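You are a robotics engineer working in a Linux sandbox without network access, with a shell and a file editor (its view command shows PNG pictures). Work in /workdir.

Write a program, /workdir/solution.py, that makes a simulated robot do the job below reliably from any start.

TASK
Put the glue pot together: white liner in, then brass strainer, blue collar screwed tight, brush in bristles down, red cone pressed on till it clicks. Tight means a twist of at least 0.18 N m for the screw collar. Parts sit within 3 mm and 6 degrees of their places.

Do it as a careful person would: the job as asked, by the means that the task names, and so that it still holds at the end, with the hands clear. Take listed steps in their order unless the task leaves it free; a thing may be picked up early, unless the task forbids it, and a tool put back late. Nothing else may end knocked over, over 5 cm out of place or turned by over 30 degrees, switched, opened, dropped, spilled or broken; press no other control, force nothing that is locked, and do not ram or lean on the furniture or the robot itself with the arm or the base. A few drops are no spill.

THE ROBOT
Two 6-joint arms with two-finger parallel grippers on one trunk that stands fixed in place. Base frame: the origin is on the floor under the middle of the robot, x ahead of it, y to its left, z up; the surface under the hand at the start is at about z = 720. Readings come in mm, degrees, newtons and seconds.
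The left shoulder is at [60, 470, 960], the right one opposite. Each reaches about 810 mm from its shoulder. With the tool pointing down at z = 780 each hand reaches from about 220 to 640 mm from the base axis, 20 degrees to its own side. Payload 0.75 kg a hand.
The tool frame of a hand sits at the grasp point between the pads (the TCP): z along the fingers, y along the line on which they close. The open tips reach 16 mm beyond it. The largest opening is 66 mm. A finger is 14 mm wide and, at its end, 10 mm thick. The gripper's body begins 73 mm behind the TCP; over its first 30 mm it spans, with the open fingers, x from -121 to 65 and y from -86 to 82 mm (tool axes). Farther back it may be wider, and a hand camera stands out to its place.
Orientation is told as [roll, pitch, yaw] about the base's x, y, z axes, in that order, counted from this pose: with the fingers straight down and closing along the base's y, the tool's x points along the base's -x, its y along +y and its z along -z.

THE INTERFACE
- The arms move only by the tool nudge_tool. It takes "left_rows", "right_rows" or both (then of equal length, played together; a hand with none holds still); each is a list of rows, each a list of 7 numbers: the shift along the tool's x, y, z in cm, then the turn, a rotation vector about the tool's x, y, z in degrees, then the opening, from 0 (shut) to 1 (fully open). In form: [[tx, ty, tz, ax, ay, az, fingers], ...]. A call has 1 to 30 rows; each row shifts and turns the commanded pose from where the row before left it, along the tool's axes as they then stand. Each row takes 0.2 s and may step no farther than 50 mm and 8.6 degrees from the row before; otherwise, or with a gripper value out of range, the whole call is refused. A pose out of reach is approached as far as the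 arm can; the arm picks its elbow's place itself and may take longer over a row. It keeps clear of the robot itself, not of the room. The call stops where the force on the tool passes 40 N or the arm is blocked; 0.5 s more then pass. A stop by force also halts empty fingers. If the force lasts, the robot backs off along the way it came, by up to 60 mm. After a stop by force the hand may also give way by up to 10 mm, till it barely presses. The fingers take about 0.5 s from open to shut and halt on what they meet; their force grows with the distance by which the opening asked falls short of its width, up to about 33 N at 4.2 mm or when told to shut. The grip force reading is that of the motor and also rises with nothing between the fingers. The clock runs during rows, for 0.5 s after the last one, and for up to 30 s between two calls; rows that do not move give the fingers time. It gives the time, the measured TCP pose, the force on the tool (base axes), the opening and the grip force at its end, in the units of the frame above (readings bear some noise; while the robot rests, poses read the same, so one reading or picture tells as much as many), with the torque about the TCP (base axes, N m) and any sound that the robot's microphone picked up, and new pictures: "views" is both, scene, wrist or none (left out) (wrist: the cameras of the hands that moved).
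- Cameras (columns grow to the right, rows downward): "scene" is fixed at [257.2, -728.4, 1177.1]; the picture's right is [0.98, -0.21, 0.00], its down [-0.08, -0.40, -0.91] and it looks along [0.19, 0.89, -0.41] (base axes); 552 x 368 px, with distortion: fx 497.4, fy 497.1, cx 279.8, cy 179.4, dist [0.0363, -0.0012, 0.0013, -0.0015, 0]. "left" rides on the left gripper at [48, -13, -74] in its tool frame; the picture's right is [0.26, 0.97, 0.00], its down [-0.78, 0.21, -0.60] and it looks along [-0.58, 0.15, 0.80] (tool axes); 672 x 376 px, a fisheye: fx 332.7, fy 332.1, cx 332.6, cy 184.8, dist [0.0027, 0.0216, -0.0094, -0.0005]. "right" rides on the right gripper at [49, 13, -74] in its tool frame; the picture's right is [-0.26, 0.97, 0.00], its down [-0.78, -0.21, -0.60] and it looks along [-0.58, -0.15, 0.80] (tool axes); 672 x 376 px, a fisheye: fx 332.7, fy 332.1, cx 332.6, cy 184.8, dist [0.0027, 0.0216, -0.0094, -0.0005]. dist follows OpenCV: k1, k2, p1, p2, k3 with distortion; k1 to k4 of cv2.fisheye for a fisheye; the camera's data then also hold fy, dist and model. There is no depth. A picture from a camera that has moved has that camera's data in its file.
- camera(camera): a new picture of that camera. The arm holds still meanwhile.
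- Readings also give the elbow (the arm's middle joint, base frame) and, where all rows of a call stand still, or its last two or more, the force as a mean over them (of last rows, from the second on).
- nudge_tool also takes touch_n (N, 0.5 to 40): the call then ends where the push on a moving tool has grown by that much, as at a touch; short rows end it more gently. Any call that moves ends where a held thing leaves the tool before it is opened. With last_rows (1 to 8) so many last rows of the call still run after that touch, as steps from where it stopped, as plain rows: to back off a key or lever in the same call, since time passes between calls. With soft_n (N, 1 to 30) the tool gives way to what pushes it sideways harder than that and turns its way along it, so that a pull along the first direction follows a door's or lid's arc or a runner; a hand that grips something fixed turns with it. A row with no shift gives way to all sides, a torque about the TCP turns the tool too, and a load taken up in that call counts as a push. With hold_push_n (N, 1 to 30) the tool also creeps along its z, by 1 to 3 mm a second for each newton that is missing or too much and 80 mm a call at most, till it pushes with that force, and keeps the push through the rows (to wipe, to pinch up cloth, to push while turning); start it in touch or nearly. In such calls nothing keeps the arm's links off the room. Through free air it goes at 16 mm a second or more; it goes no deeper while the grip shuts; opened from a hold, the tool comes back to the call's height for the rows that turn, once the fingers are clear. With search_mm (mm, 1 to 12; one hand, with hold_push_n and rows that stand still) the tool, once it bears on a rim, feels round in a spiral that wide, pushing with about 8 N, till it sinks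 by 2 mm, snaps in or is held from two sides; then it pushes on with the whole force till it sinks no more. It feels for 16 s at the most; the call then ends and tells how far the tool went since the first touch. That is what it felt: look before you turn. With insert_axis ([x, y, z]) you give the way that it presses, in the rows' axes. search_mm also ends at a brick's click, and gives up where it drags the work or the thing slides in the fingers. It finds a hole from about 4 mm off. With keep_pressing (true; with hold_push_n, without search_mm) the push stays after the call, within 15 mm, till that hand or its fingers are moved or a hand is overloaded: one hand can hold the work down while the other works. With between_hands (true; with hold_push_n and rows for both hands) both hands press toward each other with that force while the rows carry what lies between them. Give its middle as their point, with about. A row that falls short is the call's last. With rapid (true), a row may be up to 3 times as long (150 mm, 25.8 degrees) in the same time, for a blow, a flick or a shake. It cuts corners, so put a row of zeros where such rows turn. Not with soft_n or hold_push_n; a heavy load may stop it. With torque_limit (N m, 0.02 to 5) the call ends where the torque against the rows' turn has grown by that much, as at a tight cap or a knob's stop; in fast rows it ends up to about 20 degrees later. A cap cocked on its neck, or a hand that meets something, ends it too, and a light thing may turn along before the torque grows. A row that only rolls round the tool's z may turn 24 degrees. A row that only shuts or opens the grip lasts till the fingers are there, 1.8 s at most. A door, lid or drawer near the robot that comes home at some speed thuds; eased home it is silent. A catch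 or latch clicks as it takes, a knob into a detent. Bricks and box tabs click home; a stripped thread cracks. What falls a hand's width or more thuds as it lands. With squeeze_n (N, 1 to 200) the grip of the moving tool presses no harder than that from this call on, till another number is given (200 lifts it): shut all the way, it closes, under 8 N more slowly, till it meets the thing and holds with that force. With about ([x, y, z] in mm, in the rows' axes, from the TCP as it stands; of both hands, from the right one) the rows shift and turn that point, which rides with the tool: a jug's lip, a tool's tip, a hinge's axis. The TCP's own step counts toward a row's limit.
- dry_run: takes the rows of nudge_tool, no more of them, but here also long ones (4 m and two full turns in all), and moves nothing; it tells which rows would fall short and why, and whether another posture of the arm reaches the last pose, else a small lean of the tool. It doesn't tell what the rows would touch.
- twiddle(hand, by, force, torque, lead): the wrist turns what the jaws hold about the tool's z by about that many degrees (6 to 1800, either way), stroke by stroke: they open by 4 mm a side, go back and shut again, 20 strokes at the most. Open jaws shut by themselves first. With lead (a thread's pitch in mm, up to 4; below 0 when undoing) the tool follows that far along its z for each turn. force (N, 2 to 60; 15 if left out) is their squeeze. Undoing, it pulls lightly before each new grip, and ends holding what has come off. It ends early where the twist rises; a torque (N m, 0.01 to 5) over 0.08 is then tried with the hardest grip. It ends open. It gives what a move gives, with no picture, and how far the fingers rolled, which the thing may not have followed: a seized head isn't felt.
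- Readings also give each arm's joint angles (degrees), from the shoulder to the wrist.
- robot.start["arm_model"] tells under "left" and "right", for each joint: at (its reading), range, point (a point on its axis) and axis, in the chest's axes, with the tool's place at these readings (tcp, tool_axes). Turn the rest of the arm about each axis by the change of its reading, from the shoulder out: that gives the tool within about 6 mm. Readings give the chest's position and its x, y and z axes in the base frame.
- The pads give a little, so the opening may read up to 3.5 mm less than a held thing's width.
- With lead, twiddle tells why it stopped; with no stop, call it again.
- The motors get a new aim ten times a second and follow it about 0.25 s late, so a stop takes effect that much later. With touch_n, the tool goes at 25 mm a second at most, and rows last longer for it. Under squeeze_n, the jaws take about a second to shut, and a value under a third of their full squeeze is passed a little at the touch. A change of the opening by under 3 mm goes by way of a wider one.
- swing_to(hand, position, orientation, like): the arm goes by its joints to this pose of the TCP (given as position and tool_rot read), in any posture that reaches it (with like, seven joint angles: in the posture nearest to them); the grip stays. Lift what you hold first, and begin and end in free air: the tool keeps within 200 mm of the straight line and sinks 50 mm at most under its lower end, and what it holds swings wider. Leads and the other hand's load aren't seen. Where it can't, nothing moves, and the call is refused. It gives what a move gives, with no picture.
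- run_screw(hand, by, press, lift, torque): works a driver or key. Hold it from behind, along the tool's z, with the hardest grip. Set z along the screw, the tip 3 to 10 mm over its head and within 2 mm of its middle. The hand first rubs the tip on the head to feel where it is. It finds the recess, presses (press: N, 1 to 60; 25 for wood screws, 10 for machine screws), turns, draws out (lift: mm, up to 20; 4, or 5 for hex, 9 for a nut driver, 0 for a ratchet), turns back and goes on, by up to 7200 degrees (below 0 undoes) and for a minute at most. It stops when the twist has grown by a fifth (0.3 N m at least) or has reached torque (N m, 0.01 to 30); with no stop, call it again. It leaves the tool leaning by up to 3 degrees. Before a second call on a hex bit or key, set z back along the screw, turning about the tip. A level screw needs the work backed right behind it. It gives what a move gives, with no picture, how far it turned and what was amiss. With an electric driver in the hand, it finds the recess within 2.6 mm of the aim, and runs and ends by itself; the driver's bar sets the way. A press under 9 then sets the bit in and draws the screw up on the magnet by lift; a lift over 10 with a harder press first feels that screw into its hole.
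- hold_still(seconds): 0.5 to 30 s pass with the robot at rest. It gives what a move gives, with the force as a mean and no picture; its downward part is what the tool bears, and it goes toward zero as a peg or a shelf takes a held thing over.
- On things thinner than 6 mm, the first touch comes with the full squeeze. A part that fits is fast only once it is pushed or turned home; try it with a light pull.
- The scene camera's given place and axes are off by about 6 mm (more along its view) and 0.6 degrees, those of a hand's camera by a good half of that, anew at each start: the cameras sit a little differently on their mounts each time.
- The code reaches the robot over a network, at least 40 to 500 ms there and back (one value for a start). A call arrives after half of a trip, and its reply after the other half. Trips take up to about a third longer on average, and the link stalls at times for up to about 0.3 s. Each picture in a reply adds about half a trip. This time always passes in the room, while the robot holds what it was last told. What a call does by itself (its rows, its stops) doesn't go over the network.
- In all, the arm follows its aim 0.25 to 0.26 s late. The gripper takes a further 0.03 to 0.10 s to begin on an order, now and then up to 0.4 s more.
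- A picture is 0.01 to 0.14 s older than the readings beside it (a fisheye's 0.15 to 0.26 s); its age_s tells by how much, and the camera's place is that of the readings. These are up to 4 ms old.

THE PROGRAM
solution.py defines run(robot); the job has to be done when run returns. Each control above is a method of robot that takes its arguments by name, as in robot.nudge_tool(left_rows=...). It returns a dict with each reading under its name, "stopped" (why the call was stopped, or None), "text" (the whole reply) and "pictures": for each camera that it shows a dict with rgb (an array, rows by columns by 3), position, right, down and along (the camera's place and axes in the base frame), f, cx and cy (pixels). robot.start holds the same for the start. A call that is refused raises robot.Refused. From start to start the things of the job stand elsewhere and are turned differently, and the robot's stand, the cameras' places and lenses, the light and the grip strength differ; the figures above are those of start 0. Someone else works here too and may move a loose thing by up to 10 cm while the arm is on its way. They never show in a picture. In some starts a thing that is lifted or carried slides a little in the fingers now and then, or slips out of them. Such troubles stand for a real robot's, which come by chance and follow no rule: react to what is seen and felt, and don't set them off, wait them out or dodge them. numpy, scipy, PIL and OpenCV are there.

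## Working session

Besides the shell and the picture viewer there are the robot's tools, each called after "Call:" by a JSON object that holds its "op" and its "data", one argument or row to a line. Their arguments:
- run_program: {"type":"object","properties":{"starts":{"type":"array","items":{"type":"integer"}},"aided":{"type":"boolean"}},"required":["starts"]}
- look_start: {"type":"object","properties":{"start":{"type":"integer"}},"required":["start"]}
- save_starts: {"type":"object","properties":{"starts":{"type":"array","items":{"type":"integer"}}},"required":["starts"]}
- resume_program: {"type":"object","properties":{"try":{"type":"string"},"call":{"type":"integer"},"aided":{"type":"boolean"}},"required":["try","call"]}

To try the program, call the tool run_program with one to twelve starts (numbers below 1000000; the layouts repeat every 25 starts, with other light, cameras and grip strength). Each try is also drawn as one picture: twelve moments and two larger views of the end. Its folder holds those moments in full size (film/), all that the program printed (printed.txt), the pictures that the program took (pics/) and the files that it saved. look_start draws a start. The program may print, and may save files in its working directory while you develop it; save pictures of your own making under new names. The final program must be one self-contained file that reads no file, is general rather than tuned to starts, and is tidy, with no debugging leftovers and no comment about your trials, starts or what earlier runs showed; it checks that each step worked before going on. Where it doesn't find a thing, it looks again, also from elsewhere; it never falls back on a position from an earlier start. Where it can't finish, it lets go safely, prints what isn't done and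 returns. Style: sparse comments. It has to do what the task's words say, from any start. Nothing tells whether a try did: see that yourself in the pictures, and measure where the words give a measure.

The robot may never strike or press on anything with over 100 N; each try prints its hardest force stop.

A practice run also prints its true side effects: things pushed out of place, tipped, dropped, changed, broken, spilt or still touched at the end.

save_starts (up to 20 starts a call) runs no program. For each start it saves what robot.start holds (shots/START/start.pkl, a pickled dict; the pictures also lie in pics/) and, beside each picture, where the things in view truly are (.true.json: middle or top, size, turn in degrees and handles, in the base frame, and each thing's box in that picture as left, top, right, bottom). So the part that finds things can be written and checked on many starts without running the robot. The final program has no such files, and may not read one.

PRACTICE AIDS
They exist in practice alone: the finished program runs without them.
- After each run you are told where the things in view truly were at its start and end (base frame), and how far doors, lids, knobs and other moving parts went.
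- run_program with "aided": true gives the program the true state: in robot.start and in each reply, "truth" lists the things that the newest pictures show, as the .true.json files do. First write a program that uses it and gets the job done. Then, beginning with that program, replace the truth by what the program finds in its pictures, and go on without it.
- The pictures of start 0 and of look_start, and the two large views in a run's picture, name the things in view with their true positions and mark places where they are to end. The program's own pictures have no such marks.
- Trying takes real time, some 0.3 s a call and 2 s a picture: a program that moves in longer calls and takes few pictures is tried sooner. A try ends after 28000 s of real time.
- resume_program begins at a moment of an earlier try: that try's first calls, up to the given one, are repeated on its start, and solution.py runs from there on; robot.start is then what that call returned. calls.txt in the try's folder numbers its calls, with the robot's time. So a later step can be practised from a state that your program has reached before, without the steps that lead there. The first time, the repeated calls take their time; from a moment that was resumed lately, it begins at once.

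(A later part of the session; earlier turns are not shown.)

```bash
cd /workdir && cat src/a_geo.py src/b_see.py
```

```text
"""Assembles the glue pot: liner, strainer, screw collar, brush and cone cap.

All parts are turned shapes. Their outlines are fitted to the pictures, and one Kalman
filter draws from these fits both the places of the parts and the errors of arms and cameras.
Units: mm, degrees, newtons.
"""
import re
from collections import namedtuple
from copy import copy
from functools import reduce
from itertools import combinations, product

import cv2
import numpy as np
from scipy import ndimage
from scipy.spatial import ConvexHull, cKDTree

TABLE = 720.0
RAD = np.pi / 180
UP = np.array([0.0, 0.0, 1.0])
DOWN = np.diag([-1.0, 1.0, -1.0])
HANDS = ("left", "right")


class Trouble(Exception):
    """A step has failed, but may be tried again."""


class GiveUp(Exception):
    """The job cannot be finished."""


def other(hand):
    return HANDS[hand == "left"]


def rot(vector):
    return cv2.Rodrigues(np.asarray(vector, float) * RAD)[0]


def rotvec(matrix):
    skew = np.array([matrix[2, 1] - matrix[1, 2], matrix[0, 2] - matrix[2, 0], matrix[1, 0] - matrix[0, 1]]) / 2
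    if np.trace(matrix) > 2.99:
        return skew / RAD
    return cv2.Rodrigues(matrix)[0].ravel() / RAD


def squared_up(matrix):
    u, _, vt = np.linalg.svd(np.asarray(matrix, float))
    return u @ vt


def unit(vector):
    return vector / (np.linalg.norm(vector, axis=-1, keepdims=True) + 1e-12)


def angle(a, b):
    return np.arccos(np.clip(unit(a) @ unit(b), -1, 1)) / RAD


def bearing(vector):
    return np.arctan2(vector[1], vector[0]) / RAD


def turn_onto(a, b):
    return rot(unit(np.cross(a, b)) * angle(a, b))


def axes_along(axis, side):
    across = unit(side - (side @ axis) * axis)
    return np.column_stack([np.cross(across, axis), across, axis])


def carried(offset):
    """Maps a small shift and turn at one point to those at a point this far from it."""
    out = np.eye(6)
    out[:3, 3:] = np.cross(np.eye(3), offset).T * RAD
    return out


def turned(matrix):
    return np.kron(np.eye(2), matrix)


def spaced(count):
    return (np.arange(count) + 0.5) / count


class Shape:
    """A turned part. Profile rows: radius, height, whether that circle shows as an edge. Slope: of its axis when lying."""

    def __init__(self, profile, patches, slope=0):
        table = np.array(profile, float)
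        self.r, self.z, self.shows = table[:, 0], table[:, 1], table[:, 2] > 0
        self.radius, self.height = self.r.max(), self.z.max()
        self.patches, self.slope = np.array(patches, float), slope
        steps = set(zip(np.maximum(self.r[1:], self.r[:-1]), np.maximum(self.z[1:], self.z[:-1])))
        self.bulk = np.array([a for a in steps if not any(b != a and b[0] >= a[0] and b[1] >= a[1] for b in steps)]).T
        self.hull = np.array([[r * np.cos(phi), r * np.sin(phi), z] for r, top in self.bulk.T
                              for z in (0, top / 2, top) for phi in 2 * np.pi * spaced(12)])

    def lying(self, heading):
        return rot([0, 0, heading]) @ rot([0, 90 - self.slope, 0])

    def resting(self, place, frame):
        """Where the foot is when the part rests with these axes on the place."""
        axis = frame[:, 2]
        return place - axis * [1, 1, 0] * self.height / 2 + (self.r * np.hypot(*axis[:2]) - self.z * axis[2]).max() * UP

    def hides(self, points, eye):
        """Which of the points (in the part's frame) the part hides from the eye."""
        ray = unit(eye - points)
        (x, y, z), (dx, dy, dz) = points.T[:, :, None], ray.T[:, :, None]
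        r0, r1, z0, z1 = self.r[:-1], self.r[1:], self.z[:-1], self.z[1:]
        flat = z0 == z1
        t = (z0[flat] - z) / np.where(np.abs(dz) < 1e-9, 1e-9, dz)
        r = np.hypot(x + t * dx, y + t * dy)
        hidden = ((t > 0.8) & ((r - r0[flat]) * (r - r1[flat]) < 0)).any(1)
        r0, r1, z0, z1 = r0[~flat], r1[~flat], z0[~flat], z1[~flat]
        slope = (r1 - r0) / (z1 - z0)
        r = r0 + slope * (z - z0) - 0.15 * np.sign(z1 - z0)
        a = dx * dx + dy * dy - (slope * dz) ** 2 + 1e-12
        b = x * dx + y * dy - r * slope * dz
        disc = b * b - a * (x * x + y * y - r * r)
        for sign in (-1, 1):
            t = (sign * np.sqrt(np.abs(disc)) - b) / a
            hidden |= ((disc > 0) & (t > 0.8) & ((z + t * dz - z0) * (z + t * dz - z1) < 0)).any(1)
        return hidden

    def outline(self, eye, step):
        """Points and tangents of the rims and flanks that show from the eye."""
        points, tangents = [], []
        for r, z in zip(self.r[self.shows], self.z[self.shows]):
            phi = 2 * np.pi * spaced(max(12, int(2 * np.pi * r / step)))
            points.append(np.c_[r * np.cos(phi), r * np.sin(phi), np.full(len(phi), z)])
            tangents.append(np.c_[-np.sin(phi), np.cos(phi), np.zeros(len(phi))])
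        for r0, r1, z0, z1 in zip(self.r, self.r[1:], self.z, self.z[1:]):
            if z1 - z0 < 4:
                continue
            ratio = (r0 + (r1 - r0) * (eye[2] - z0) / (z1 - z0)) / (np.hypot(*eye[:2]) + 1e-9)
            if abs(ratio) >= 1:
                continue
            share = spaced(max(1, int(0.8 * (z1 - z0) / step)))[:, None]
            for phi in np.arctan2(eye[1], eye[0]) + np.array([-1, 1]) * np.arccos(ratio):
                low, high = (np.array([r * np.cos(phi), r * np.sin(phi), z]) for r, z in ((r0, z0), (r1, z1)))
                points.append(low + share * (high - low))
                tangents.append(np.tile(unit(high - low), (len(share), 1)))
        points, tangents = np.vstack(points), np.vstack(tangents)
        seen = ~self.hides(points, eye)
        return points[seen], tangents[seen]

    def distance(self, points):
        """How far the points (in the part's frame) are from the part, taken as solid from its foot up."""
        r, z = np.hypot(points[..., :1], points[..., 1:2]), points[..., 2:]
        gaps = np.stack([r - self.bulk[0], np.maximum(z - self.bulk[1], -z)])
        return (np.linalg.norm(np.maximum(gaps, 0), axis=0) + np.minimum(gaps.max(0), 0)).min(-1)

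    def skin(self, azimuth, grown=0.0):
        """Points on the coloured patches that face the azimuth, or beside the flanks if grown."""
        r, z = self.patches.T
        turns = np.array([-90, 90] if grown else [-55, -25, 0, 25, 55]) * RAD
        phi = np.asarray(azimuth)[..., None] + np.repeat(turns, len(r))
        r, z = np.tile(r + grown, len(turns)), np.tile(z, len(turns))
        return np.stack([r * np.cos(phi), r * np.sin(phi), z + 0 * phi], -1)


SHAPES = {
    "pot": Shape([(0, 0, 0), (58.5, 0, 1), (58.5, 12.6, 1), (25.8, 12.6, 1), (26, 67.2, 1), (26, 77, 1),
                  (22.7, 77, 1), (22.7, 10, 0), (0, 10, 0)],
                 [(54, 12.6), (46, 12.6), (36, 12.6), (26, 22), (26, 60)]),
    "liner": Shape([(0, 0, 0), (22.2, 2, 1), (22.2, 60.5, 0), (25.4, 60.5, 1), (25.4, 70.4, 1), (19, 70.4, 1),
                    (19, 3, 0), (0, 3, 0)],
                   [(22, 10), (22, 25), (22, 40), (25, 65), (22, 70.4)], slope=3),
    "strainer": Shape([(0, 0, 0), (18.5, 2, 1), (18.5, 61.4, 0), (24.8, 61.4, 1), (24.8, 69.4, 1),
                       (16.8, 69.4, 1), (16.8, 3, 0), (0, 3, 0)],
                      [(18, 10), (18, 25), (18, 40), (24.5, 65), (21, 69.4)], slope=6),
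    "collar": Shape([(0, 0, 0), (29.6, 0, 1), (29.6, 29.7, 1), (17.3, 29.7, 1), (17.3, 38.5, 0), (16.3, 39.6, 1),
                     (12.1, 39.6, 1), (12.1, 26, 0), (0, 26, 0)],
                    [(29, 7), (29, 20), (26, 29.7), (21, 29.7), (15, 39.6)]),
    "brush": Shape([(0, 0, 0), (8.6, 2.5, 1), (8.6, 21, 0), (7.6, 21, 0), (7.6, 40, 0), (6.7, 40, 0), (6.7, 78.5, 0),
                    (15.4, 78.5, 0), (15.4, 80.5, 1), (7.9, 80.5, 1), (7.9, 110.5, 0), (6.5, 113.5, 1), (0, 113.5, 0)],
                   [(8, 10), (6.5, 50), (7.5, 92), (7.5, 104), (3, 113.5)], slope=5),
    "cone": Shape([(0, 0, 0), (21, 0, 1), (21, 16, 0), (12.4, 56, 1), (0, 56, 0)],
                  [(21, 7), (20, 20), (17, 34), (14, 48), (6, 56)], slope=-12),
    "holder": Shape([(0, 0, 0), (29.6, 0, 0), (29.6, 6.2, 1), (13.3, 6.2, 1), (13.3, 57.6, 1), (11.2, 57.6, 1),
                     (11.2, 6, 0), (0, 6, 0)],
                    [(27, 6.2), (23, 6.2), (18, 6.2), (13, 25), (13, 45)]),
}


class Solid:
    """A convex piece of the hand, in the tool frame. A finger's piece has a side and moves with the opening."""

    def __init__(self, corners, side=0):
        corners = np.array(corners, float) * [1, side or 1, 1]
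        self.way = np.array([0, side / 2, 0])
        self.planes = np.unique(ConvexHull(corners).equations.round(6), axis=0)
        self.points = np.vstack([np.linspace(a, b, 2 + int(np.linalg.norm(b - a) / 18))
                                 for a, b in combinations(corners, 2) if np.isclose(a, b, atol=20).any()])

    def hides(self, points, eye, opening):
        height = (points - opening * self.way) @ self.planes[:, :3].T + self.planes[:, 3]
        rate = (eye - points) @ self.planes[:, :3].T
        crossing = -height / np.where(np.abs(rate) < 1e-9, 1e-9, rate)
        enters = np.where(rate < 0, crossing, 0).max(1)
        return np.maximum(enters, 0) < np.where(rate >= 0, crossing, 1).min(1)


FINGER_TIP = np.array([3.0, 0.0, 10.0])
FINGER_EDGE = np.array([[16.8, 19.7, -25], [8.6, 1.9, 16], [8.6, 0.1, 16], [-1.2, 0.1, 16], [-18.5, 4.7, -35]])
BLADE = [[9.4, -0.4, 16.8], [9.4, 2.6, 16.8], [-2, -0.4, 16.8], [-2, 2.6, 16.8],
         [25, 5, -55], [24, 34, -55], [-26, 6, -55], [-26, 34, -55]]
KNUCKLE = [[x, y, z] for x, z in ((20, -36), (31, -47), (33, -62), (20, -75), (0, -55)) for y in (4, 37)]
FINGERS = [Solid(corners, side) for corners in (BLADE, KNUCKLE) for side in (-1, 1)]
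BODY = [Solid(list(product(*spans))) for spans in (
    ((-42, 36), (-87, 87), (-104, -70)),  # rail
    ((30, 66), (-28, 28), (-92, -60)),  # camera
    ((-123, -25), (-28, 28), (-150, -85)),  # bracket
    ((-32, 32), (-34, 34), (-230, -100)))]  # wrist


def hand_points(opening):
    return np.vstack([solid.points + opening * solid.way for solid in FINGERS + BODY])


class Chain:
    """The six joints of one arm."""
    USED = [0, 1, 3, 4, 5, 6]

    def __init__(self, model, chest):
        self.rest = np.array(model["at"])[self.USED]
        self.points = np.array(model["point"])[self.USED] + chest
        self.axes = unit(np.array(model["axis"])[self.USED])
        self.limits = np.array(model["range"])[self.USED]
        self.tcp = np.array(model["tcp"]) + chest
        self.frame = squared_up(np.array(model["tool_axes"]).T)
        self.shoulder = self.points[1]
        self.wrist = (self.points[4] - self.tcp) @ self.frame
        self.links = np.linalg.norm(np.diff(self.points[[1, 2, 4]], axis=0), axis=1)
        self.senses = np.round([self.axes[0, 2], 1, 1, self.axes[3] @ unit(self.points[4] - self.points[2]),
                                1, self.axes[5] @ self.frame[:, 2]])
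        self.zero = self.rest[:3] - self.arm_angles(self.points[4])

    def forward(self, q):
        """The tool's position and axes, and how each joint shifts and turns them."""
        turn, shift, axes, points = np.eye(3), np.zeros(3), [], []
        for axis, point, change in zip(self.axes, self.points, q - self.rest):
            axes.append(turn @ axis)
            points.append(turn @ point + shift)
            step = rot(axis * change)
            shift = shift + turn @ (point - step @ point)
            turn = turn @ step
        position, axes = turn @ self.tcp + shift, np.array(axes)
        return position, turn @ self.frame, np.vstack([np.cross(axes, position - points).T * RAD, axes.T])

    def inverse(self, position, frame, q):
        """Joint angles near q for the pose, and by how much they miss it."""
        q = np.array(q, float)
        for _ in range(40):
            at, axes, jacobian = self.forward(q)
            miss = np.r_[position - at, rotvec(frame @ axes.T)]
            if np.abs(miss).max() < 2e-3:
                break
            step = np.linalg.solve(jacobian.T @ jacobian + 1e-3 * np.eye(6), jacobian.T @ miss)
            q += step * min(1, 15 / np.abs(step).max())
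        return q, np.abs(miss).max()

    def arm_angles(self, wrist):
        """The first three joints for this place of the wrist, but for a constant."""
        (x, y, z), (upper, fore) = wrist - self.shoulder, self.links
        span = np.clip(np.linalg.norm([x, y, z]), 50, upper + fore - 0.1)
        lift = np.arctan2(z, np.hypot(x, y)) + np.arccos((upper ** 2 + span ** 2 - fore ** 2) / (2 * upper * span))
        bend = np.arccos((upper ** 2 + fore ** 2 - span ** 2) / (2 * upper * fore))
        return np.array([np.arctan2(y, x), -lift, -bend]) / RAD * self.senses[:3]

    def posture(self, position, frame):
        """Rough joint angles for the pose, with the elbow up and the forearm rolled least."""
        q = np.zeros(6)
        q[:3] = self.zero + self.arm_angles(position + frame @ self.wrist)
        turns = [rot(axis * change) for axis, change in zip(self.axes, q - self.rest)]
        m = (reduce(np.matmul, turns) @ self.frame).T @ frame
        sense = np.sign(m[0, 2] + 1e-9)
        q[3:] = np.array([np.arctan2(sense * m[1, 2], sense * m[0, 2]), sense * np.arccos(np.clip(m[2, 2], -1, 1)),
                          np.arctan2(sense * m[2, 1], -sense * m[2, 0])]) / RAD * self.senses[3:]
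        return q

    def stretch(self, position, frame):
        return np.linalg.norm(position + frame @ self.wrist - self.shoulder)

    def weight_moments(self, q):
        position, frame, jacobian = self.forward(q)
        return -(carried(frame @ [0, 0, -110]) @ jacobian)[2] / RAD / 300


def tool_frame(angles):
    roll, pitch, yaw = angles
    return rot([0, 0, yaw]) @ rot([0, pitch, 0]) @ rot([roll, 0, 0]) @ DOWN


def ramp(value, low, high):
    return np.clip((value - low) / (high - low), 0, 1)


class View:
    """One picture, with the best known place of its camera."""

    def __init__(self, camera, picture):
        self.camera = camera
        self.eye = np.array(picture["position"], float)
        self.axes = squared_up(np.array([picture["right"], picture["down"], picture["along"]]).T)
        self.focal = np.array([picture["f"], picture.get("fy", picture["f"])])
        self.centre = np.array([picture["cx"], picture["cy"]])
        self.dist = np.array(picture.get("dist", np.zeros(5)), float)
        self.fisheye = picture.get("model") == "fisheye"
        self.image = cv2.GaussianBlur(np.asarray(picture["rgb"], np.float32), (0, 0), 0.7)
        self.size = np.array(self.image.shape[1::-1])
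        soft = np.sqrt(cv2.GaussianBlur(self.image, (0, 0), 1.3) + 4)
        self.slopes = [cv2.Sobel(soft, -1, *order) / 8 for order in ((1, 0), (0, 1))]
        self.hands = []
        self.tints = {}

    def pixels(self, points):
        x, y, z = np.moveaxis((points - self.eye) @ self.axes, -1, 0)
        k = self.dist
        if self.fisheye:
            r = np.hypot(x, y) + 1e-9
            t = np.minimum(np.arctan2(r, z), 1.45)
            s = t * t
            gain = t * (1 + s * (k[0] + s * (k[1] + s * (k[2] + s * k[3])))) / r
< truncated lines 330-338 >
...ixels < self.size - 1 - margin)).all(-1)

    @staticmethod
    def sample(image, pixels):
        return cv2.remap(image, pixels.astype(np.float32), None, cv2.INTER_LINEAR, borderMode=cv2.BORDER_REPLICATE)

    def normals(self, points, tangents):
        pixels = self.pixels(points)
        along = unit(self.pixels(points + 0.05 * tangents) - pixels)
        return pixels, np.c_[along[:, 1], -along[:, 0]]

    def pull(self, points, normals):
        """How far each point's image moves along its normal per mm of x, y and z."""
        pixels = self.pixels(points)
        return np.stack([((self.pixels(points + 0.05 * e) - pixels) * normals).sum(1) / 0.05 for e in np.eye(3)], 1)

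    def profiles(self, pixels, normals, reach, image):
        steps = np.arange(-reach - 1, reach + 1.01, 0.5)
        line = pixels[:, None] + normals[:, None] * steps[:, None]
        along = np.c_[-normals[:, 1], normals[:, 0]][:, None]
        values = sum(self.sample(image, line + k * along) for k in (-1.5, 0, 1.5)) / 3
        return steps[1:-1], values[:, 2:] - values[:, :-2], values[:, 1:-1]

    @staticmethod
    def peaks(steps, strength, reach):
        inner = strength[:, 1:-1]
        score = (inner >= strength[:, 2:]) * (inner >= strength[:, :-2]) * np.minimum(inner, 20 + 0.15 * inner)
        score = score * np.exp(-0.5 * (steps[1:-1] / (0.6 * reach)) ** 2)
        rows, best = np.arange(len(score)), score.argmax(1) + 1
        a, b, c = (strength[rows, best + k] for k in (-1, 0, 1))
        found = score.max(1) > 0
        return steps[best] + found * 0.25 * (a - c) / np.minimum(a - 2 * b + c, -1e-6), b * found, (rows, best)

    def edges(self, pixels, normals, reach):
        """Offset to the nearest edge along each normal, its clearness, and its signed contrast."""
        steps, change, level = self.profiles(pixels, normals, reach, self.image)
        offset, strength, at = self.peaks(steps, np.linalg.norm(change, axis=2), reach)
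        clear = ramp(strength / np.sqrt(level[at].mean(1) + 10), 0.35, 1.0)
        return offset, clear, np.tanh(change[at].mean(1) / 25)

    def behind_hands(self, points):
        hidden = np.zeros(len(points), bool)
        for solids, position, frame, opening in self.hands:
            for solid in solids:
                hidden |= solid.hides((points - position) @ frame, (self.eye - position) @ frame, opening)
        return hidden

    def tint(self, name):
        """How well each pixel matches the colour of the part."""
        if not self.tints:
            self.tints = colour_maps(self.image, self.table_colour())
        return self.tints[name]

    def table_colour(self):
        grid = np.stack(np.meshgrid(np.arange(380, 600, 10), np.arange(-250, 260, 10), [TABLE]), -1).reshape(-1, 3)
        pixels = self.pixels(grid)
        pixels = pixels[self.inside(pixels) & ~self.behind_hands(grid)]
        colours = self.sample(self.image, pixels[None])[0] if len(pixels) > 40 else self.image[::6, ::6].reshape(-1, 3)
        colours = colours + 3
        grey = colours.max(1) < 1.45 * colours.min(1)
        colours = colours[grey] if grey.sum() > 20 else colours
        return np.median(colours[colours.sum(1) <= np.percentile(colours.sum(1), 70)], axis=0)


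def colour_maps(image, table):
    balanced = (image + 3) * (table.mean() / table).astype(np.float32)
    hue, saturation, value = np.moveaxis(cv2.cvtColor(balanced, cv2.COLOR_RGB2HSV), -1, 0)
    bright = value / table.mean()

    def near(centre, width):
        return ramp(np.abs((hue - centre + 180) % 360 - 180), 1.5 * width, width)

    maps = {
        "pot": near(150, 30) * ramp(saturation, 0.12, 0.24),
        "liner": ramp(saturation, 0.32, 0.22) * ramp(bright, 1.8, 2.5),
        "strainer": near(44, 12) * ramp(saturation, 0.35, 0.55),
        "collar": near(217, 14) * ramp(saturation, 0.3, 0.45),
        "brush": near(32, 11) * ramp(saturation, 0.2, 0.33) * ramp(bright, 0.9, 1.3),
        "cone": near(1, 12) * ramp(saturation, 0.3, 0.45),
        "holder": ramp(saturation, 0.25, 0.15) * ramp(bright, 1.2, 1.8),
        "table": ramp(saturation, 0.3, 0.15) * ramp(bright, 1.8, 1.4),
    }
    return {name: value.astype(np.float32) for name, value in maps.items()}


class Sighting:
    """The pose of one part as fitted to one picture. Others are the (shape, base, frame) that may hide it."""

    def __init__(self, view, name, base, frame, others):
        self.view, self.name, self.shape, self.others = view, name, SHAPES[name], others
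        self.base, self.frame = np.array(base, float), frame
        self.count, self.match, self.colour, self.promise, self.reach = 0, 0.0, 0.0, 0.0, 0.0
        self.information, self.gradient = np.zeros((6, 6)), np.zeros(6)

    def sure(self):
        return self.count >= 40 and self.match > 0.7 and self.colour > (0.1 if self.name == "holder" else 0.3)

    def fair(self):
        return self.sure() or (self.count >= 25 and self.match > 0.55 and self.reach < 14)

    def showing(self, points):
        view = self.view
        seen = view.inside(view.pixels(points)) & ~view.behind_hands(points)
        for shape, base, frame in self.others:
            seen &= ~shape.hides((points - base) @ frame, (view.eye - base) @ frame)
        return seen

    def outline(self):
        eye = (self.view.eye - self.base) @ self.frame
        step = 3 * np.linalg.norm(eye - [0, 0, self.shape.height / 2]) / self.view.focal[0]
        points, tangents = self.shape.outline(eye, step)
        points, tangents = points @ self.frame.T + self.base, tangents @ self.frame.T
        seen = self.showing(points)
        return points[seen], tangents[seen]

    def skin(self):
        eye = (self.view.eye - self.base) @ self.frame
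        points = self.shape.skin(np.arctan2(eye[1], eye[0]))
        points = points[~self.shape.hides(points + 1.5 * unit(eye - points), eye)] @ self.frame.T + self.base
        return points[self.showing(points)]

    def slide(self, directions, reach):
        """Shifts the part within the two directions to where edges and colour agree best."""
        view, (points, tangents), skin = self.view, self.outline(), self.skin()
        self.reach = reach
        if len(points) < 12:
            return self
        keep = slice(None, None, 1 + len(points) // 120)
        points, normals = points[keep], view.normals(points[keep], tangents[keep])[1]
        pixel = np.linalg.norm(points.mean(0) - view.eye) / view.focal[0]
        step = np.clip(reach / 20, 1.8 * pixel, 3 * pixel)
        count = min(int(reach / step) + 1, 20)
        span = np.arange(-count, count + 1) * step
        shifts = np.stack(np.meshgrid(span, span), -1).reshape(-1, 2) @ directions
        pixels = view.pixels(points + shifts[:, None])
        slope = sum(view.sample(view.slopes[k], pixels) * normals[:, k, None] for k in (0, 1))
        score = (np.minimum(np.linalg.norm(slope, axis=2), 0.6) * view.inside(pixels)).mean(1) / 0.6
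        if len(skin):
            score += 0.3 * view.sample(view.tint(self.name), view.pixels(skin + shifts[:, None])).mean(1)
        score -= 0.03 * np.linalg.norm(shifts, axis=1) / reach
        self.base, self.promise = self.base + shifts[score.argmax()], score.max()
        return self

    def fit(self, spread, reaches=(5, 4, 3, 2, 2)):
        """Draws the outline onto the edges; spread is the covariance of shift and turn."""
        view, moved, glow = self.view, np.zeros(7), 0.0
        prior = np.zeros((7, 7))
        prior[:6, :6], prior[6, 6] = np.linalg.inv(spread), 1 / 0.25 ** 2
        for reach in reaches:
            points, tangents = self.outline()
            self.count = len(points)
            if self.count < 12:
                self.match = 0.0
                return self
            pixels, normals = view.normals(points, tangents)
            offset, clear, contrast = view.edges(pixels, normals, reach)
            pull = view.pull(points, normals)
            jacobian = np.c_[pull, np.cross(points - self.base, pull) * RAD, -contrast]
            miss, step = offset + glow * contrast, np.zeros(7)
            for _ in range(4):
                weight = clear / (1 + ((miss - jacobian @ step) / (reach / 4)) ** 2)
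                normal, target = jacobian.T @ (jacobian * weight[:, None]), jacobian.T @ (weight * miss)
                step = np.linalg.solve(normal + prior, target - prior @ moved)
            moved += step
            self.base, self.frame, glow = self.base + step[:3], rot(step[3:6]) @ self.frame, moved[6]
        self.match = float((clear * ramp(np.abs(miss - jacobian @ step), 1.2, 0.6)).mean())
        skin = self.skin()
        self.colour = float(view.sample(view.tint(self.name), view.pixels(skin)[None]).mean()) if len(skin) > 3 else 0.5
        target = target - normal @ step
        share = normal[:6, 6] / (normal[6, 6] + prior[6, 6])
        self.information = normal[:6, :6] - np.outer(share, normal[6, :6])
        self.gradient = target[:6] - share * (target[6] - prior[6, 6] * glow)
        return self


def may_hide(front, back, eye):
    ray = unit(back - eye)
    return np.linalg.norm(np.cross(front - eye, ray)) < 170 and (front - back) @ ray < 130


def candidates(view, name, height, upright, chart):
    """Places on the table where the colours suit the part."""
    shape, step = SHAPES[name], 5
    xs, ys = np.arange(160, 780, step), np.arange(-560, 580, step)
    places = np.stack(np.meshgrid(xs, ys, [height], indexing="ij"), -1).reshape(-1, 3)
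    usable = view.inside(view.pixels(places + [0, 0, shape.height / 2]), -15)
    usable = np.flatnonzero(usable & (chart.margin(places) > -10 if chart else True))
    if not len(usable):
        return []
    towards = view.eye - places[usable]
    azimuth, tint = np.arctan2(towards[:, 1], towards[:, 0]), cv2.GaussianBlur(view.tint(name), (0, 0), 1.5)
    if upright:
        on, beside = shape.skin(azimuth), shape.skin(azimuth, 14)
    else:
        ring = np.c_[np.cos(2 * np.pi * spaced(12)), np.sin(2 * np.pi * spaced(12)), np.zeros(12)]
        on, beside = (ring * size + 0.9 * shape.radius * UP for size in (0.6 * shape.radius, 75))
    on, beside = view.pixels(places[usable, None] + on), view.pixels(places[usable, None] + beside)
    score = np.zeros(len(places), np.float32)
    score[usable] = ((view.sample(tint, on) * view.inside(on, 0)).mean(1)
                     - (0.3 if name == "pot" else 0.8) * view.sample(tint, beside).mean(1))
    score, found = score.reshape(len(xs), len(ys)), []
    while len(found) < 3 and score.max() > 0.2:
        i, j = np.unravel_index(score.argmax(), score.shape)
        found.append(np.array([xs[i], ys[j], height], float))
        score[np.hypot(xs[:, None] - xs[i], ys - ys[j]) < 35] = 0
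    return found


class Chart:
    """Where the table is bare but for the things of the job. What else lies beyond its front edge is machine."""
    STEP, FIRST = 5, np.array([150, -650])

    def __init__(self, views, things, height):
        cells = np.moveaxis(np.indices((150, 260)), 0, -1) * self.STEP + self.FIRST
        points = np.c_[cells.reshape(-1, 2), np.full(cells[..., 0].size, height)]
        votes = np.zeros(cells.shape[:2])
        for view in views:
            vote = 2 * view.tint("table") - 1
            for shape, base, frame in things:
                corners = view.pixels(1.15 * shape.hull @ frame.T + base).round().astype(np.int32)
                cv2.fillConvexPoly(vote, cv2.convexHull(corners), 0)
            pixels = view.pixels(points)
            seen = view.inside(pixels) & ~view.behind_hands(points)
            votes += view.sample(vote, pixels.reshape(cells.shape)) * seen.reshape(votes.shape)
        taken = sum(np.linalg.norm(cells - base[:2], axis=2) < shape.radius + 12 for shape, base, _ in things) > 0
        patches = ndimage.label(ndimage.binary_opening((votes > 0) | taken, iterations=4))[0]
        bare = ndimage.binary_fill_holes(np.isin(patches, patches[taken & (patches > 0)]))
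        front = cells[..., 0] < np.mean([base[0] for _, base, _ in things])
        self.margins = [self.STEP * (ndimage.distance_transform_edt(free) - ndimage.distance_transform_edt(~free))
                        for free in (bare, bare | front)]
        self.places = points.reshape(*bare.shape, 3)[::3, ::3].reshape(-1, 3)

    def margin(self, points, machine=False):
        """How far the points are inside the bare table's edge, or short of the machine."""
        cells = (np.atleast_2d(points)[:, :2] - self.FIRST) / self.STEP
        return ndimage.map_coordinates(self.margins[machine], cells.T, order=1, mode="nearest")


def finger_outline(opening):
    points, tangents = [], []
    for side in (-1, 1):
        corners = FINGER_EDGE * [1, side, 1] + [0, side * opening / 2, 0]
        for start, end, count in zip(corners, corners[1:], (30, 2, 10, 30)):
            points.append(start + spaced(count)[:, None] * (end - start))
            tangents.append(np.tile(-side * unit(end - start), (count, 1)))
    return np.vstack(points), np.vstack(tangents)


def camera_shift(views, openings):
    """How far a hand camera sits from its nominal place, judged by the fingers in views placed in the tool frame."""
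    shots = []
    for view, opening in zip(views, openings):
        grey = np.log(view.image.mean(2) + 10) * 60
        slopes = [cv2.Sobel(cv2.GaussianBlur(grey, (0, 0), 1.2), -1, *order) / 8 for order in ((1, 0), (0, 1))]
        shots.append((view, grey, slopes, *finger_outline(opening)))

    def best(starts, step, counts, keep):
        grid = np.stack(np.meshgrid(*[np.arange(-n, n + 1) * step for n in counts]), -1).reshape(-1, 3)
        shifts = (starts[:, None] + grid @ views[0].axes.T).reshape(-1, 3)
        score = -0.002 * (shifts ** 2).sum(1)
        for view, _, slopes, points, tangents in shots:
            pixels, normals = view.pixels(points[::2] - shifts[:, None]), view.normals(points[::2], tangents[::2])[1]
            across = sum(view.sample(slopes[k], pixels) * normals[:, k] for k in (0, 1))
            score += np.minimum(np.maximum(across, -0.5 * across), 3).mean(1)
        return shifts[np.argsort(score)[-keep:]]

    shift = best(best(np.zeros((1, 3)), 0.7, (12, 12, 24), 100), 0.25, (2, 2, 2), 1)[0]
    for reach in (3, 2, 2):
        normal, target = np.eye(3), np.zeros(3)
        for view, grey, _, points, tangents in shots:
            pixels, normals = view.normals(points - shift, tangents)
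            steps, change, _ = view.profiles(pixels, normals, reach, grey)
            offset, strength, _ = view.peaks(steps, np.abs(change), reach)
            weight = ramp(strength, 1, 8) / (1 + (offset / (reach / 3)) ** 2) * view.inside(pixels)
            pull = -view.pull(points - shift, normals)
            normal, target = normal + pull.T @ (pull * weight[:, None]), target + pull.T @ (weight * offset)
        shift = shift + np.linalg.solve(normal, target)
    return shift
```

```bash
cd /workdir && cat src/c_arm.py src/d_world.py
```

```text
class Arm:
    """One arm's readings and its command, which has to lead the joints by their friction."""
    SLACK = np.array([0.12, 0.0, 0.45, 0.13, 0.22, 0.15])
    STILL = np.array([0.02, 0.05, 0.05, 0.08, 0.06, 0.3])

    def __init__(self, hand, start):
        self.hand = hand
        self.chain = Chain(start["arm_model"][hand], np.array(start["chest position"]))
        self.side = np.sign(self.chain.shoulder[1])
        self.read(start)
        self.grip = 1.0
        self.resume()

    def read(self, reply):
        self.position = np.array(reply[self.hand + "_position"], float)
        self.frame = tool_frame(reply[self.hand + "_tool_rot"])
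        self.twist = float(reply[self.hand + "_wrist_torque"][2])
        self.opening = float(reply[self.hand + "_opening"])
        rough = np.array(reply[self.hand + "_joint angles"], float)[Chain.USED]
        self.q = self.chain.inverse(self.position, self.frame, rough)[0]

    def lead(self, q, sense):
        lead = self.SLACK * sense
        lead[1] = 0.68 * abs(self.chain.weight_moments(q)[1]) * (sense[1] - 1)
        return lead

    def resume(self):
        """After a stop the command lies where the arm is, with no lead on any joint."""
        self.aim, self.sense = self.q, np.eye(6)[1]

    def follow(self, path):
        """Rows that bring the joints along the path. A lag that the lead leaves is kept."""
        rows, last, rest = [], self.q, self.aim - self.q - self.lead(self.q, self.sense)
        for q in path:
            moving = np.abs(q - last) > self.STILL
            sense = np.where(moving, np.sign(q - last), self.sense)
            if not rows and (sense != self.sense).any():
                rows += self.rows_to(last + self.lead(last, sense) + rest)
            self.sense, last = sense, np.where(moving, q, last)
            if moving.any():
                rows += self.rows_to(last + self.lead(last, sense) + rest)
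        return rows

    def rows_to(self, aim):
        position, frame, _ = self.chain.forward(self.aim)
        end, turn, _ = self.chain.forward(aim)
        count = 1 + int(max(np.linalg.norm(end - position) / 40, np.linalg.norm(rotvec(frame.T @ turn)) / 7.5))
        rows = []
        for q in np.linspace(self.aim, aim, count + 1)[1:]:
            end, turn, _ = self.chain.forward(q)
            rows.append([*map(float, np.r_[(end - position) @ frame / 10, rotvec(frame.T @ turn)]), self.grip])
            position, frame = end, turn
        self.aim = aim
        return rows

    def rest(self, count):
        return [[0.0] * 6 + [self.grip]] * count


# How far a thing may shift and turn: on the pot, on something under it, and in the fingers.
SETTLED, PROPPED = [2, 2, 8, 3, 3, 0], [5, 5, 8, 6, 6, 0]
SLID, SWUNG = [5, 2, 6, 3, 8, 3], [20, 1, 20, 3, 40, 3]


class Node:
    """A pose that is reckoned from that of its carrier."""

    def __init__(self, block, carrier, base, frame):
        self.block, self.carrier, self.base, self.frame = block, carrier, base, frame


class World:
    """A Kalman filter for the errors of arms and cameras and for the poses of the things."""
    ARM_SPREAD = [1.5] * 6 + [0.01, 0.7, 0.7, 2, 2, 0.01]
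    WANDER = np.array([0.6] * 3 + [0.15] * 3)
    NAMES = ["table", "scene camera", "left camera", "right camera", *SHAPES]
    SIZE = 36 + 6 * len(NAMES)

    def __init__(self, arms, start):
        self.arms, self.nodes, self.seen, self.round = arms, {}, {}, 0
        self.blocks = {hand: slice(18 * k, 18 * k + 18) for k, hand in enumerate(HANDS)}
        self.errors, self.spread = np.zeros(36), np.zeros((self.SIZE, self.SIZE))
        self.chart = None
        self.put("table", None, TABLE * UP, np.eye(3), [0.01, 0.01, 3, 0.05, 0.05, 0.01])
        view = View("scene", start["pictures"]["scene"])
        self.put("scene camera", None, view.eye, view.axes, [7] * 3 + [0.7] * 3)
        for hand, arm in arms.items():
            self.spread[self.blocks[hand], self.blocks[hand]] = np.diag(np.r_[self.ARM_SPREAD, self.WANDER] ** 2)
            view = View(hand, start["pictures"][hand])
            self.put(hand + " camera", hand, (view.eye - arm.position) @ arm.frame, arm.frame.T @ view.axes,
                     [4] * 3 + [0.4] * 3)

    def put(self, name, carrier, base, frame, sigmas):
        first = 36 + 6 * self.NAMES.index(name)
        block = slice(first, first + 6)
        self.nodes[name] = Node(block, carrier, np.array(base, float), frame)
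        self.spread[block], self.spread[:, block] = 0, 0
        self.loosen(name, sigmas)

    def loosen(self, name, sigmas):
        block = self.nodes[name].block
        self.spread[block, block] += np.diag(np.square(sigmas))

    def hand_over(self, name, carrier, sigmas):
        (base, frame, _), (origin, axes, _) = self.pose(name), self.pose(carrier)
        self.put(name, carrier, (base - origin) @ axes, axes.T @ frame, sigmas)

    def set_down(self, name, base, frame, doubt):
        """Notes that the thing rests on the table about here."""
        shape, axis = SHAPES[name], frame[:, 2]
        place, lies = (base + axis * shape.height / 2) * [1, 1, 0], abs(axis[2]) < 0.7
        frame = shape.lying(bearing(axis)) if lies else np.eye(3) if axis[2] > 0 else DOWN
        self.put(name, "table", shape.resting(place, frame), frame,
                 [doubt, doubt] + ([1, 2, 2, 20] if lies else [0.1] * 4))

    def forget(self, name):
        self.nodes.pop(name, None)
        self.seen.pop(name, None)

    def carrier(self, name):
        return self.nodes[name].carrier if name in self.nodes else None

    def things(self):
        return [name for name in SHAPES if name in self.nodes]

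    def carried_by(self, carrier):
        return [name for name in self.things() if self.carrier(name) == carrier]

    def pose(self, name):
        """Position and axes, and how the filter's state shifts and turns them."""
        effect = np.zeros((6, self.SIZE))
        if name is None:
            return np.zeros(3), np.eye(3), effect
        if name in HANDS:
            arm, (offset, flex, wander) = self.arms[name], self.errors[self.blocks[name]].reshape(3, 6)
            moments = arm.chain.weight_moments(arm.q)
            position, frame, jacobian = arm.chain.forward(arm.q + offset + flex * moments)
            effect[:, self.blocks[name]] = np.hstack([jacobian, jacobian * moments, np.eye(6)])
            return position + wander[:3], rot(wander[3:]) @ frame, effect
        node = self.nodes[name]
        origin, axes, effect = self.pose(node.carrier)
        effect = carried(axes @ node.base) @ effect
        effect[:, node.block] += turned(axes)
        return origin + axes @ node.base, axes @ node.frame, effect

    def relative(self, name, to):
        """Like pose, but as seen from another node and in its axes."""
        (base, frame, effect), (origin, axes, own) = self.pose(name), self.pose(to)
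        return (base - origin) @ axes, axes.T @ frame, turned(axes.T) @ (effect - carried(base - origin) @ own)

    def doubt(self, name, to):
        effect = self.relative(name, to)[2]
        return effect @ self.spread @ effect.T

    def offsets(self, hand):
        return self.errors[self.blocks[hand]][:6]

    def joints_for(self, hand, position, frame, near=None):
        """The joint readings at which the tool truly has this pose."""
        chain, (offset, flex, wander) = self.arms[hand].chain, self.errors[self.blocks[hand]].reshape(3, 6)
        near = chain.posture(position, frame) if near is None else near + offset
        q, miss = chain.inverse(position - wander[:3], rot(-wander[3:]) @ frame, near)
        if miss > 1:
            raise Trouble(f"the {hand} hand cannot reach that far")
        return q - offset - flex * chain.weight_moments(q - offset)

    def moved(self, hand, distance):
        block, keep = slice(self.blocks[hand].stop - 6, self.blocks[hand].stop), np.exp(-distance / 200 - 0.04 * min(distance, 1))
        self.errors[block] *= keep
        self.spread[block] *= keep
        self.spread[:, block] *= keep
        self.spread[block, block] += np.diag((1 - keep ** 2) * self.WANDER ** 2)
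        for name in self.carried_by(hand):
            self.loosen(name, np.sqrt(min(distance, 100) / 100) * np.array([0.3, 0.1, 0.3, 0.3, 0.6, 0.3]))

    def fuse(self, observe):
        total = np.zeros(self.SIZE)
        for _ in range(3):
            miss, effect, noise = observe()
            gain = np.linalg.solve(effect @ self.spread @ effect.T + noise, effect @ self.spread).T
            step = gain @ (miss + effect @ total) - total
            total += step
            self.errors += step[:36]
            for node in self.nodes.values():
                node.base, node.frame = node.base + step[node.block][:3], rot(step[node.block][3:]) @ node.frame
        keep = np.eye(self.SIZE) - gain @ effect
        self.spread = keep @ self.spread @ keep.T + gain @ noise @ gain.T

    def surprise(self, observe):
        miss, effect, noise = observe()
        return np.sqrt(miss @ np.linalg.solve(effect @ self.spread @ effect.T + noise, miss))

    def measure(self, sighting):
        """The sighting as a measurement of the thing's pose from the camera."""
        view, axes = sighting.view, turned(sighting.view.axes)
        base, axis = (sighting.base - view.eye) @ view.axes, sighting.frame[:, 2] @ view.axes
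        noise = np.linalg.inv(axes.T @ sighting.information @ axes + 1e-4 * np.eye(6))
        rest = noise @ axes.T @ sighting.gradient
        noise = noise * 0.05 * (2 + sighting.count / 12) / sighting.match ** 2
        noise[:3, :3] += np.outer(base, base) * 0.003 ** 2 + np.eye(3) * (0.1 ** 2 + 0.0006 ** 2 * base @ base)
        noise[3:, 3:] += np.eye(3) * 0.2 ** 2

        def observe():
            at, frame, effect = self.relative(sighting.name, view.camera + " camera")
            return np.r_[base - at, rotvec(turn_onto(frame[:, 2], axis))] + rest, effect, noise
        return observe

    def see_fingers(self, hand, views, openings):
        """Finds the camera's place on its hand from pictures of the empty fingers."""
        camera = self.nodes[hand + " camera"]
        for view in views:
            view.eye, view.axes = camera.base, camera.frame
        tips = (FINGER_TIP - camera.base - camera_shift(views, openings)) @ camera.frame

        def observe():
            at, _, effect = self.relative(hand, hand + " camera")
            lever = FINGER_TIP @ self.nodes[hand + " camera"].frame
            return tips - at - lever, (carried(lever) @ effect)[:3], np.diag([0.3, 0.4, 0.8]) ** 2
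        self.fuse(observe)

    def aim_view(self, view):
        view.eye, view.axes, _ = self.pose(view.camera + " camera")
        view.hands = [(FINGERS if hand == view.camera else FINGERS + BODY, *self.pose(hand)[:2], arm.opening)
                      for hand, arm in self.arms.items()]

    def sighting(self, view, name, base, frame):
        others = [(SHAPES[thing], *self.pose(thing)[:2]) for thing in self.things() if thing != name]
        return Sighting(view, name, base, frame, [o for o in others if may_hide(o[1], base, view.eye)])

    def track(self, view, name, slack=None):
        """Fits the thing near its expected pose; slack widens the search, in its carrier's axes."""
        base, frame, _ = self.pose(name)
        sighting, axes = self.sighting(view, name, base, frame), turned(view.axes)
        spread = axes @ self.doubt(name, view.camera + " camera") @ axes.T + np.diag([0.4] * 3 + [0.5] * 3) ** 2
        if slack is not None:
            axes = turned(self.pose(self.nodes[name].carrier)[1])
            spread = spread + axes @ np.diag(np.square(slack)) @ axes.T
        ray = unit(base - view.eye)
        across = np.linalg.svd(ray[None])[2][1:]
        reach = 3 * np.sqrt(np.linalg.eigvalsh(across @ spread[:3, :3] @ across.T)[-1])
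        if reach / np.linalg.norm(base - view.eye) * view.focal[0] > 6:
            sighting.slide(across, reach)
        return sighting.fit(4 * spread)

    def search(self, view, name, fallen):
        """Looks for the thing anywhere on the table: standing, or also lying and upside down."""
        shape, height, level, found = SHAPES[name], self.pose("table")[0][2], np.eye(3)[:2], []

        def places(upright):
            return candidates(view, name, height, upright, self.chart)

        for place in places(True):
            for frame in (np.eye(3), DOWN)[:1 + fallen]:
                sighting = self.sighting(view, name, shape.resting(place, frame), frame).slide(level, 16)
                found.append(sighting.fit(np.diag([10, 10, 10, 3, 3, 1.0]) ** 2))
        for place in places(False) if fallen else ():
            guesses = [self.sighting(view, name, shape.resting(place, frame), frame).slide(level, 0.4 * shape.height + 5)
                       for frame in map(shape.lying, range(0, 360, 15))]
            for sighting in sorted(guesses, key=lambda s: -s.promise)[:4]:
                found.append(sighting.fit(np.diag([10, 10, 5, 5, 5, 10.0]) ** 2, (8, 6, 4, 3, 2, 2)))
        return found

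    def accept(self, sighting, observe, *slacks):
        """Takes the sighting in. If it is clear but surprising, the thing has moved: by one slack after the other."""
        for slack in slacks:
            if sighting.sure() and self.surprise(observe) > 4.2:
                self.loosen(sighting.name, slack)
        if self.surprise(observe) < (6 if sighting.sure() else 4.2):
            self.fuse(observe)
            self.seen[sighting.name] = self.round

    def regain(self, view, name):
        """Fits a thing that has slid or swung between the fingers."""
        (base, frame, _), (position, axes, _) = self.pose(name), self.pose(self.carrier(name))
        guesses = [self.sighting(view, name, position + turn @ (base - position), turn @ frame).slide(axes.T[::2], 18)
                   for turn in (rot(swing * axes[:, 1]) for swing in range(-48, 49, 8))]
        spread = turned(axes) @ np.diag([5, 2, 5, 3, 8, 3.0]) ** 2 @ turned(axes).T
        return max((guess.fit(spread, (8, 6, 4, 3, 2, 2)) for guess in sorted(guesses, key=lambda s: -s.promise)[:4]),
                   key=lambda s: s.match * (s.count >= 40))

    def locate(self, view, name, wanted, fallen):
        """The best sighting of the thing in the view, if it is any good."""
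        self.aim_view(view)
        carrier = self.carrier(name)
        found = [self.track(view, name)] if carrier else []
        if carrier == view.camera and not found[0].sure():
            found.append(self.regain(view, name))
        elif carrier == "pot" and wanted and not found[0].sure():
            found.append(self.track(view, name, SETTLED))
        elif not carrier or carrier == "table" and not found[0].sure() and (wanted or found[0].count >= 40):
            found += self.search(view, name, wanted and fallen)
        return max((s for s in found if s.fair()), key=lambda s: s.match + s.sure(), default=None)

    def relocate(self, sighting, observe):
        """Takes in the sighting of a thing on the table, which may be new, or have been moved or upset."""
        name = sighting.name
        if name not in self.nodes or self.surprise(observe) > 4.2:
            self.set_down(name, sighting.base, sighting.frame, 80)
        self.accept(sighting, observe, PROPPED)

    def unsettle(self):
        for block in self.blocks.values():
            self.spread[block, block] += np.diag(np.r_[self.ARM_SPREAD, self.WANDER] ** 2)
        self.loosen("scene camera", [7] * 3 + [0.7] * 3)
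        for name in self.carried_by("table"):
            self.loosen(name, [10, 10, 0, 0, 0, 0])

    def absorb(self, views, wanted=(), fallen=False):
        """Takes in what the views show. Where several things seem to have moved at once, it is the camera that is off."""
        self.round += 1
        for name in self.carried_by("table"):
            self.loosen(name, [0.1, 0.1, 0, 0, 0, 0])
        for view in views:
            strays = []
            for name in sorted(SHAPES, key=lambda name: self.carrier(name) not in HANDS):
                sighting, carrier = self.locate(view, name, name in wanted, fallen), self.carrier(name)
                if not sighting:
                    continue
                observe = self.measure(sighting)
                if not carrier:
                    self.relocate(sighting, observe)
                elif carrier != "table":
                    self.accept(sighting, observe, *([SETTLED] if carrier == "pot" else [SLID, SWUNG]))
                elif sighting.sure() and self.surprise(observe) > 4.2:
                    strays.append((sighting, observe))
                else:
                    self.accept(sighting, observe)
            if len(strays) > 1:
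                self.unsettle()
            for stray in sorted(strays, key=lambda stray: self.surprise(stray[1])):
                self.relocate(*stray)

    def shows(self, name):
        return self.seen.get(name) == self.round
```

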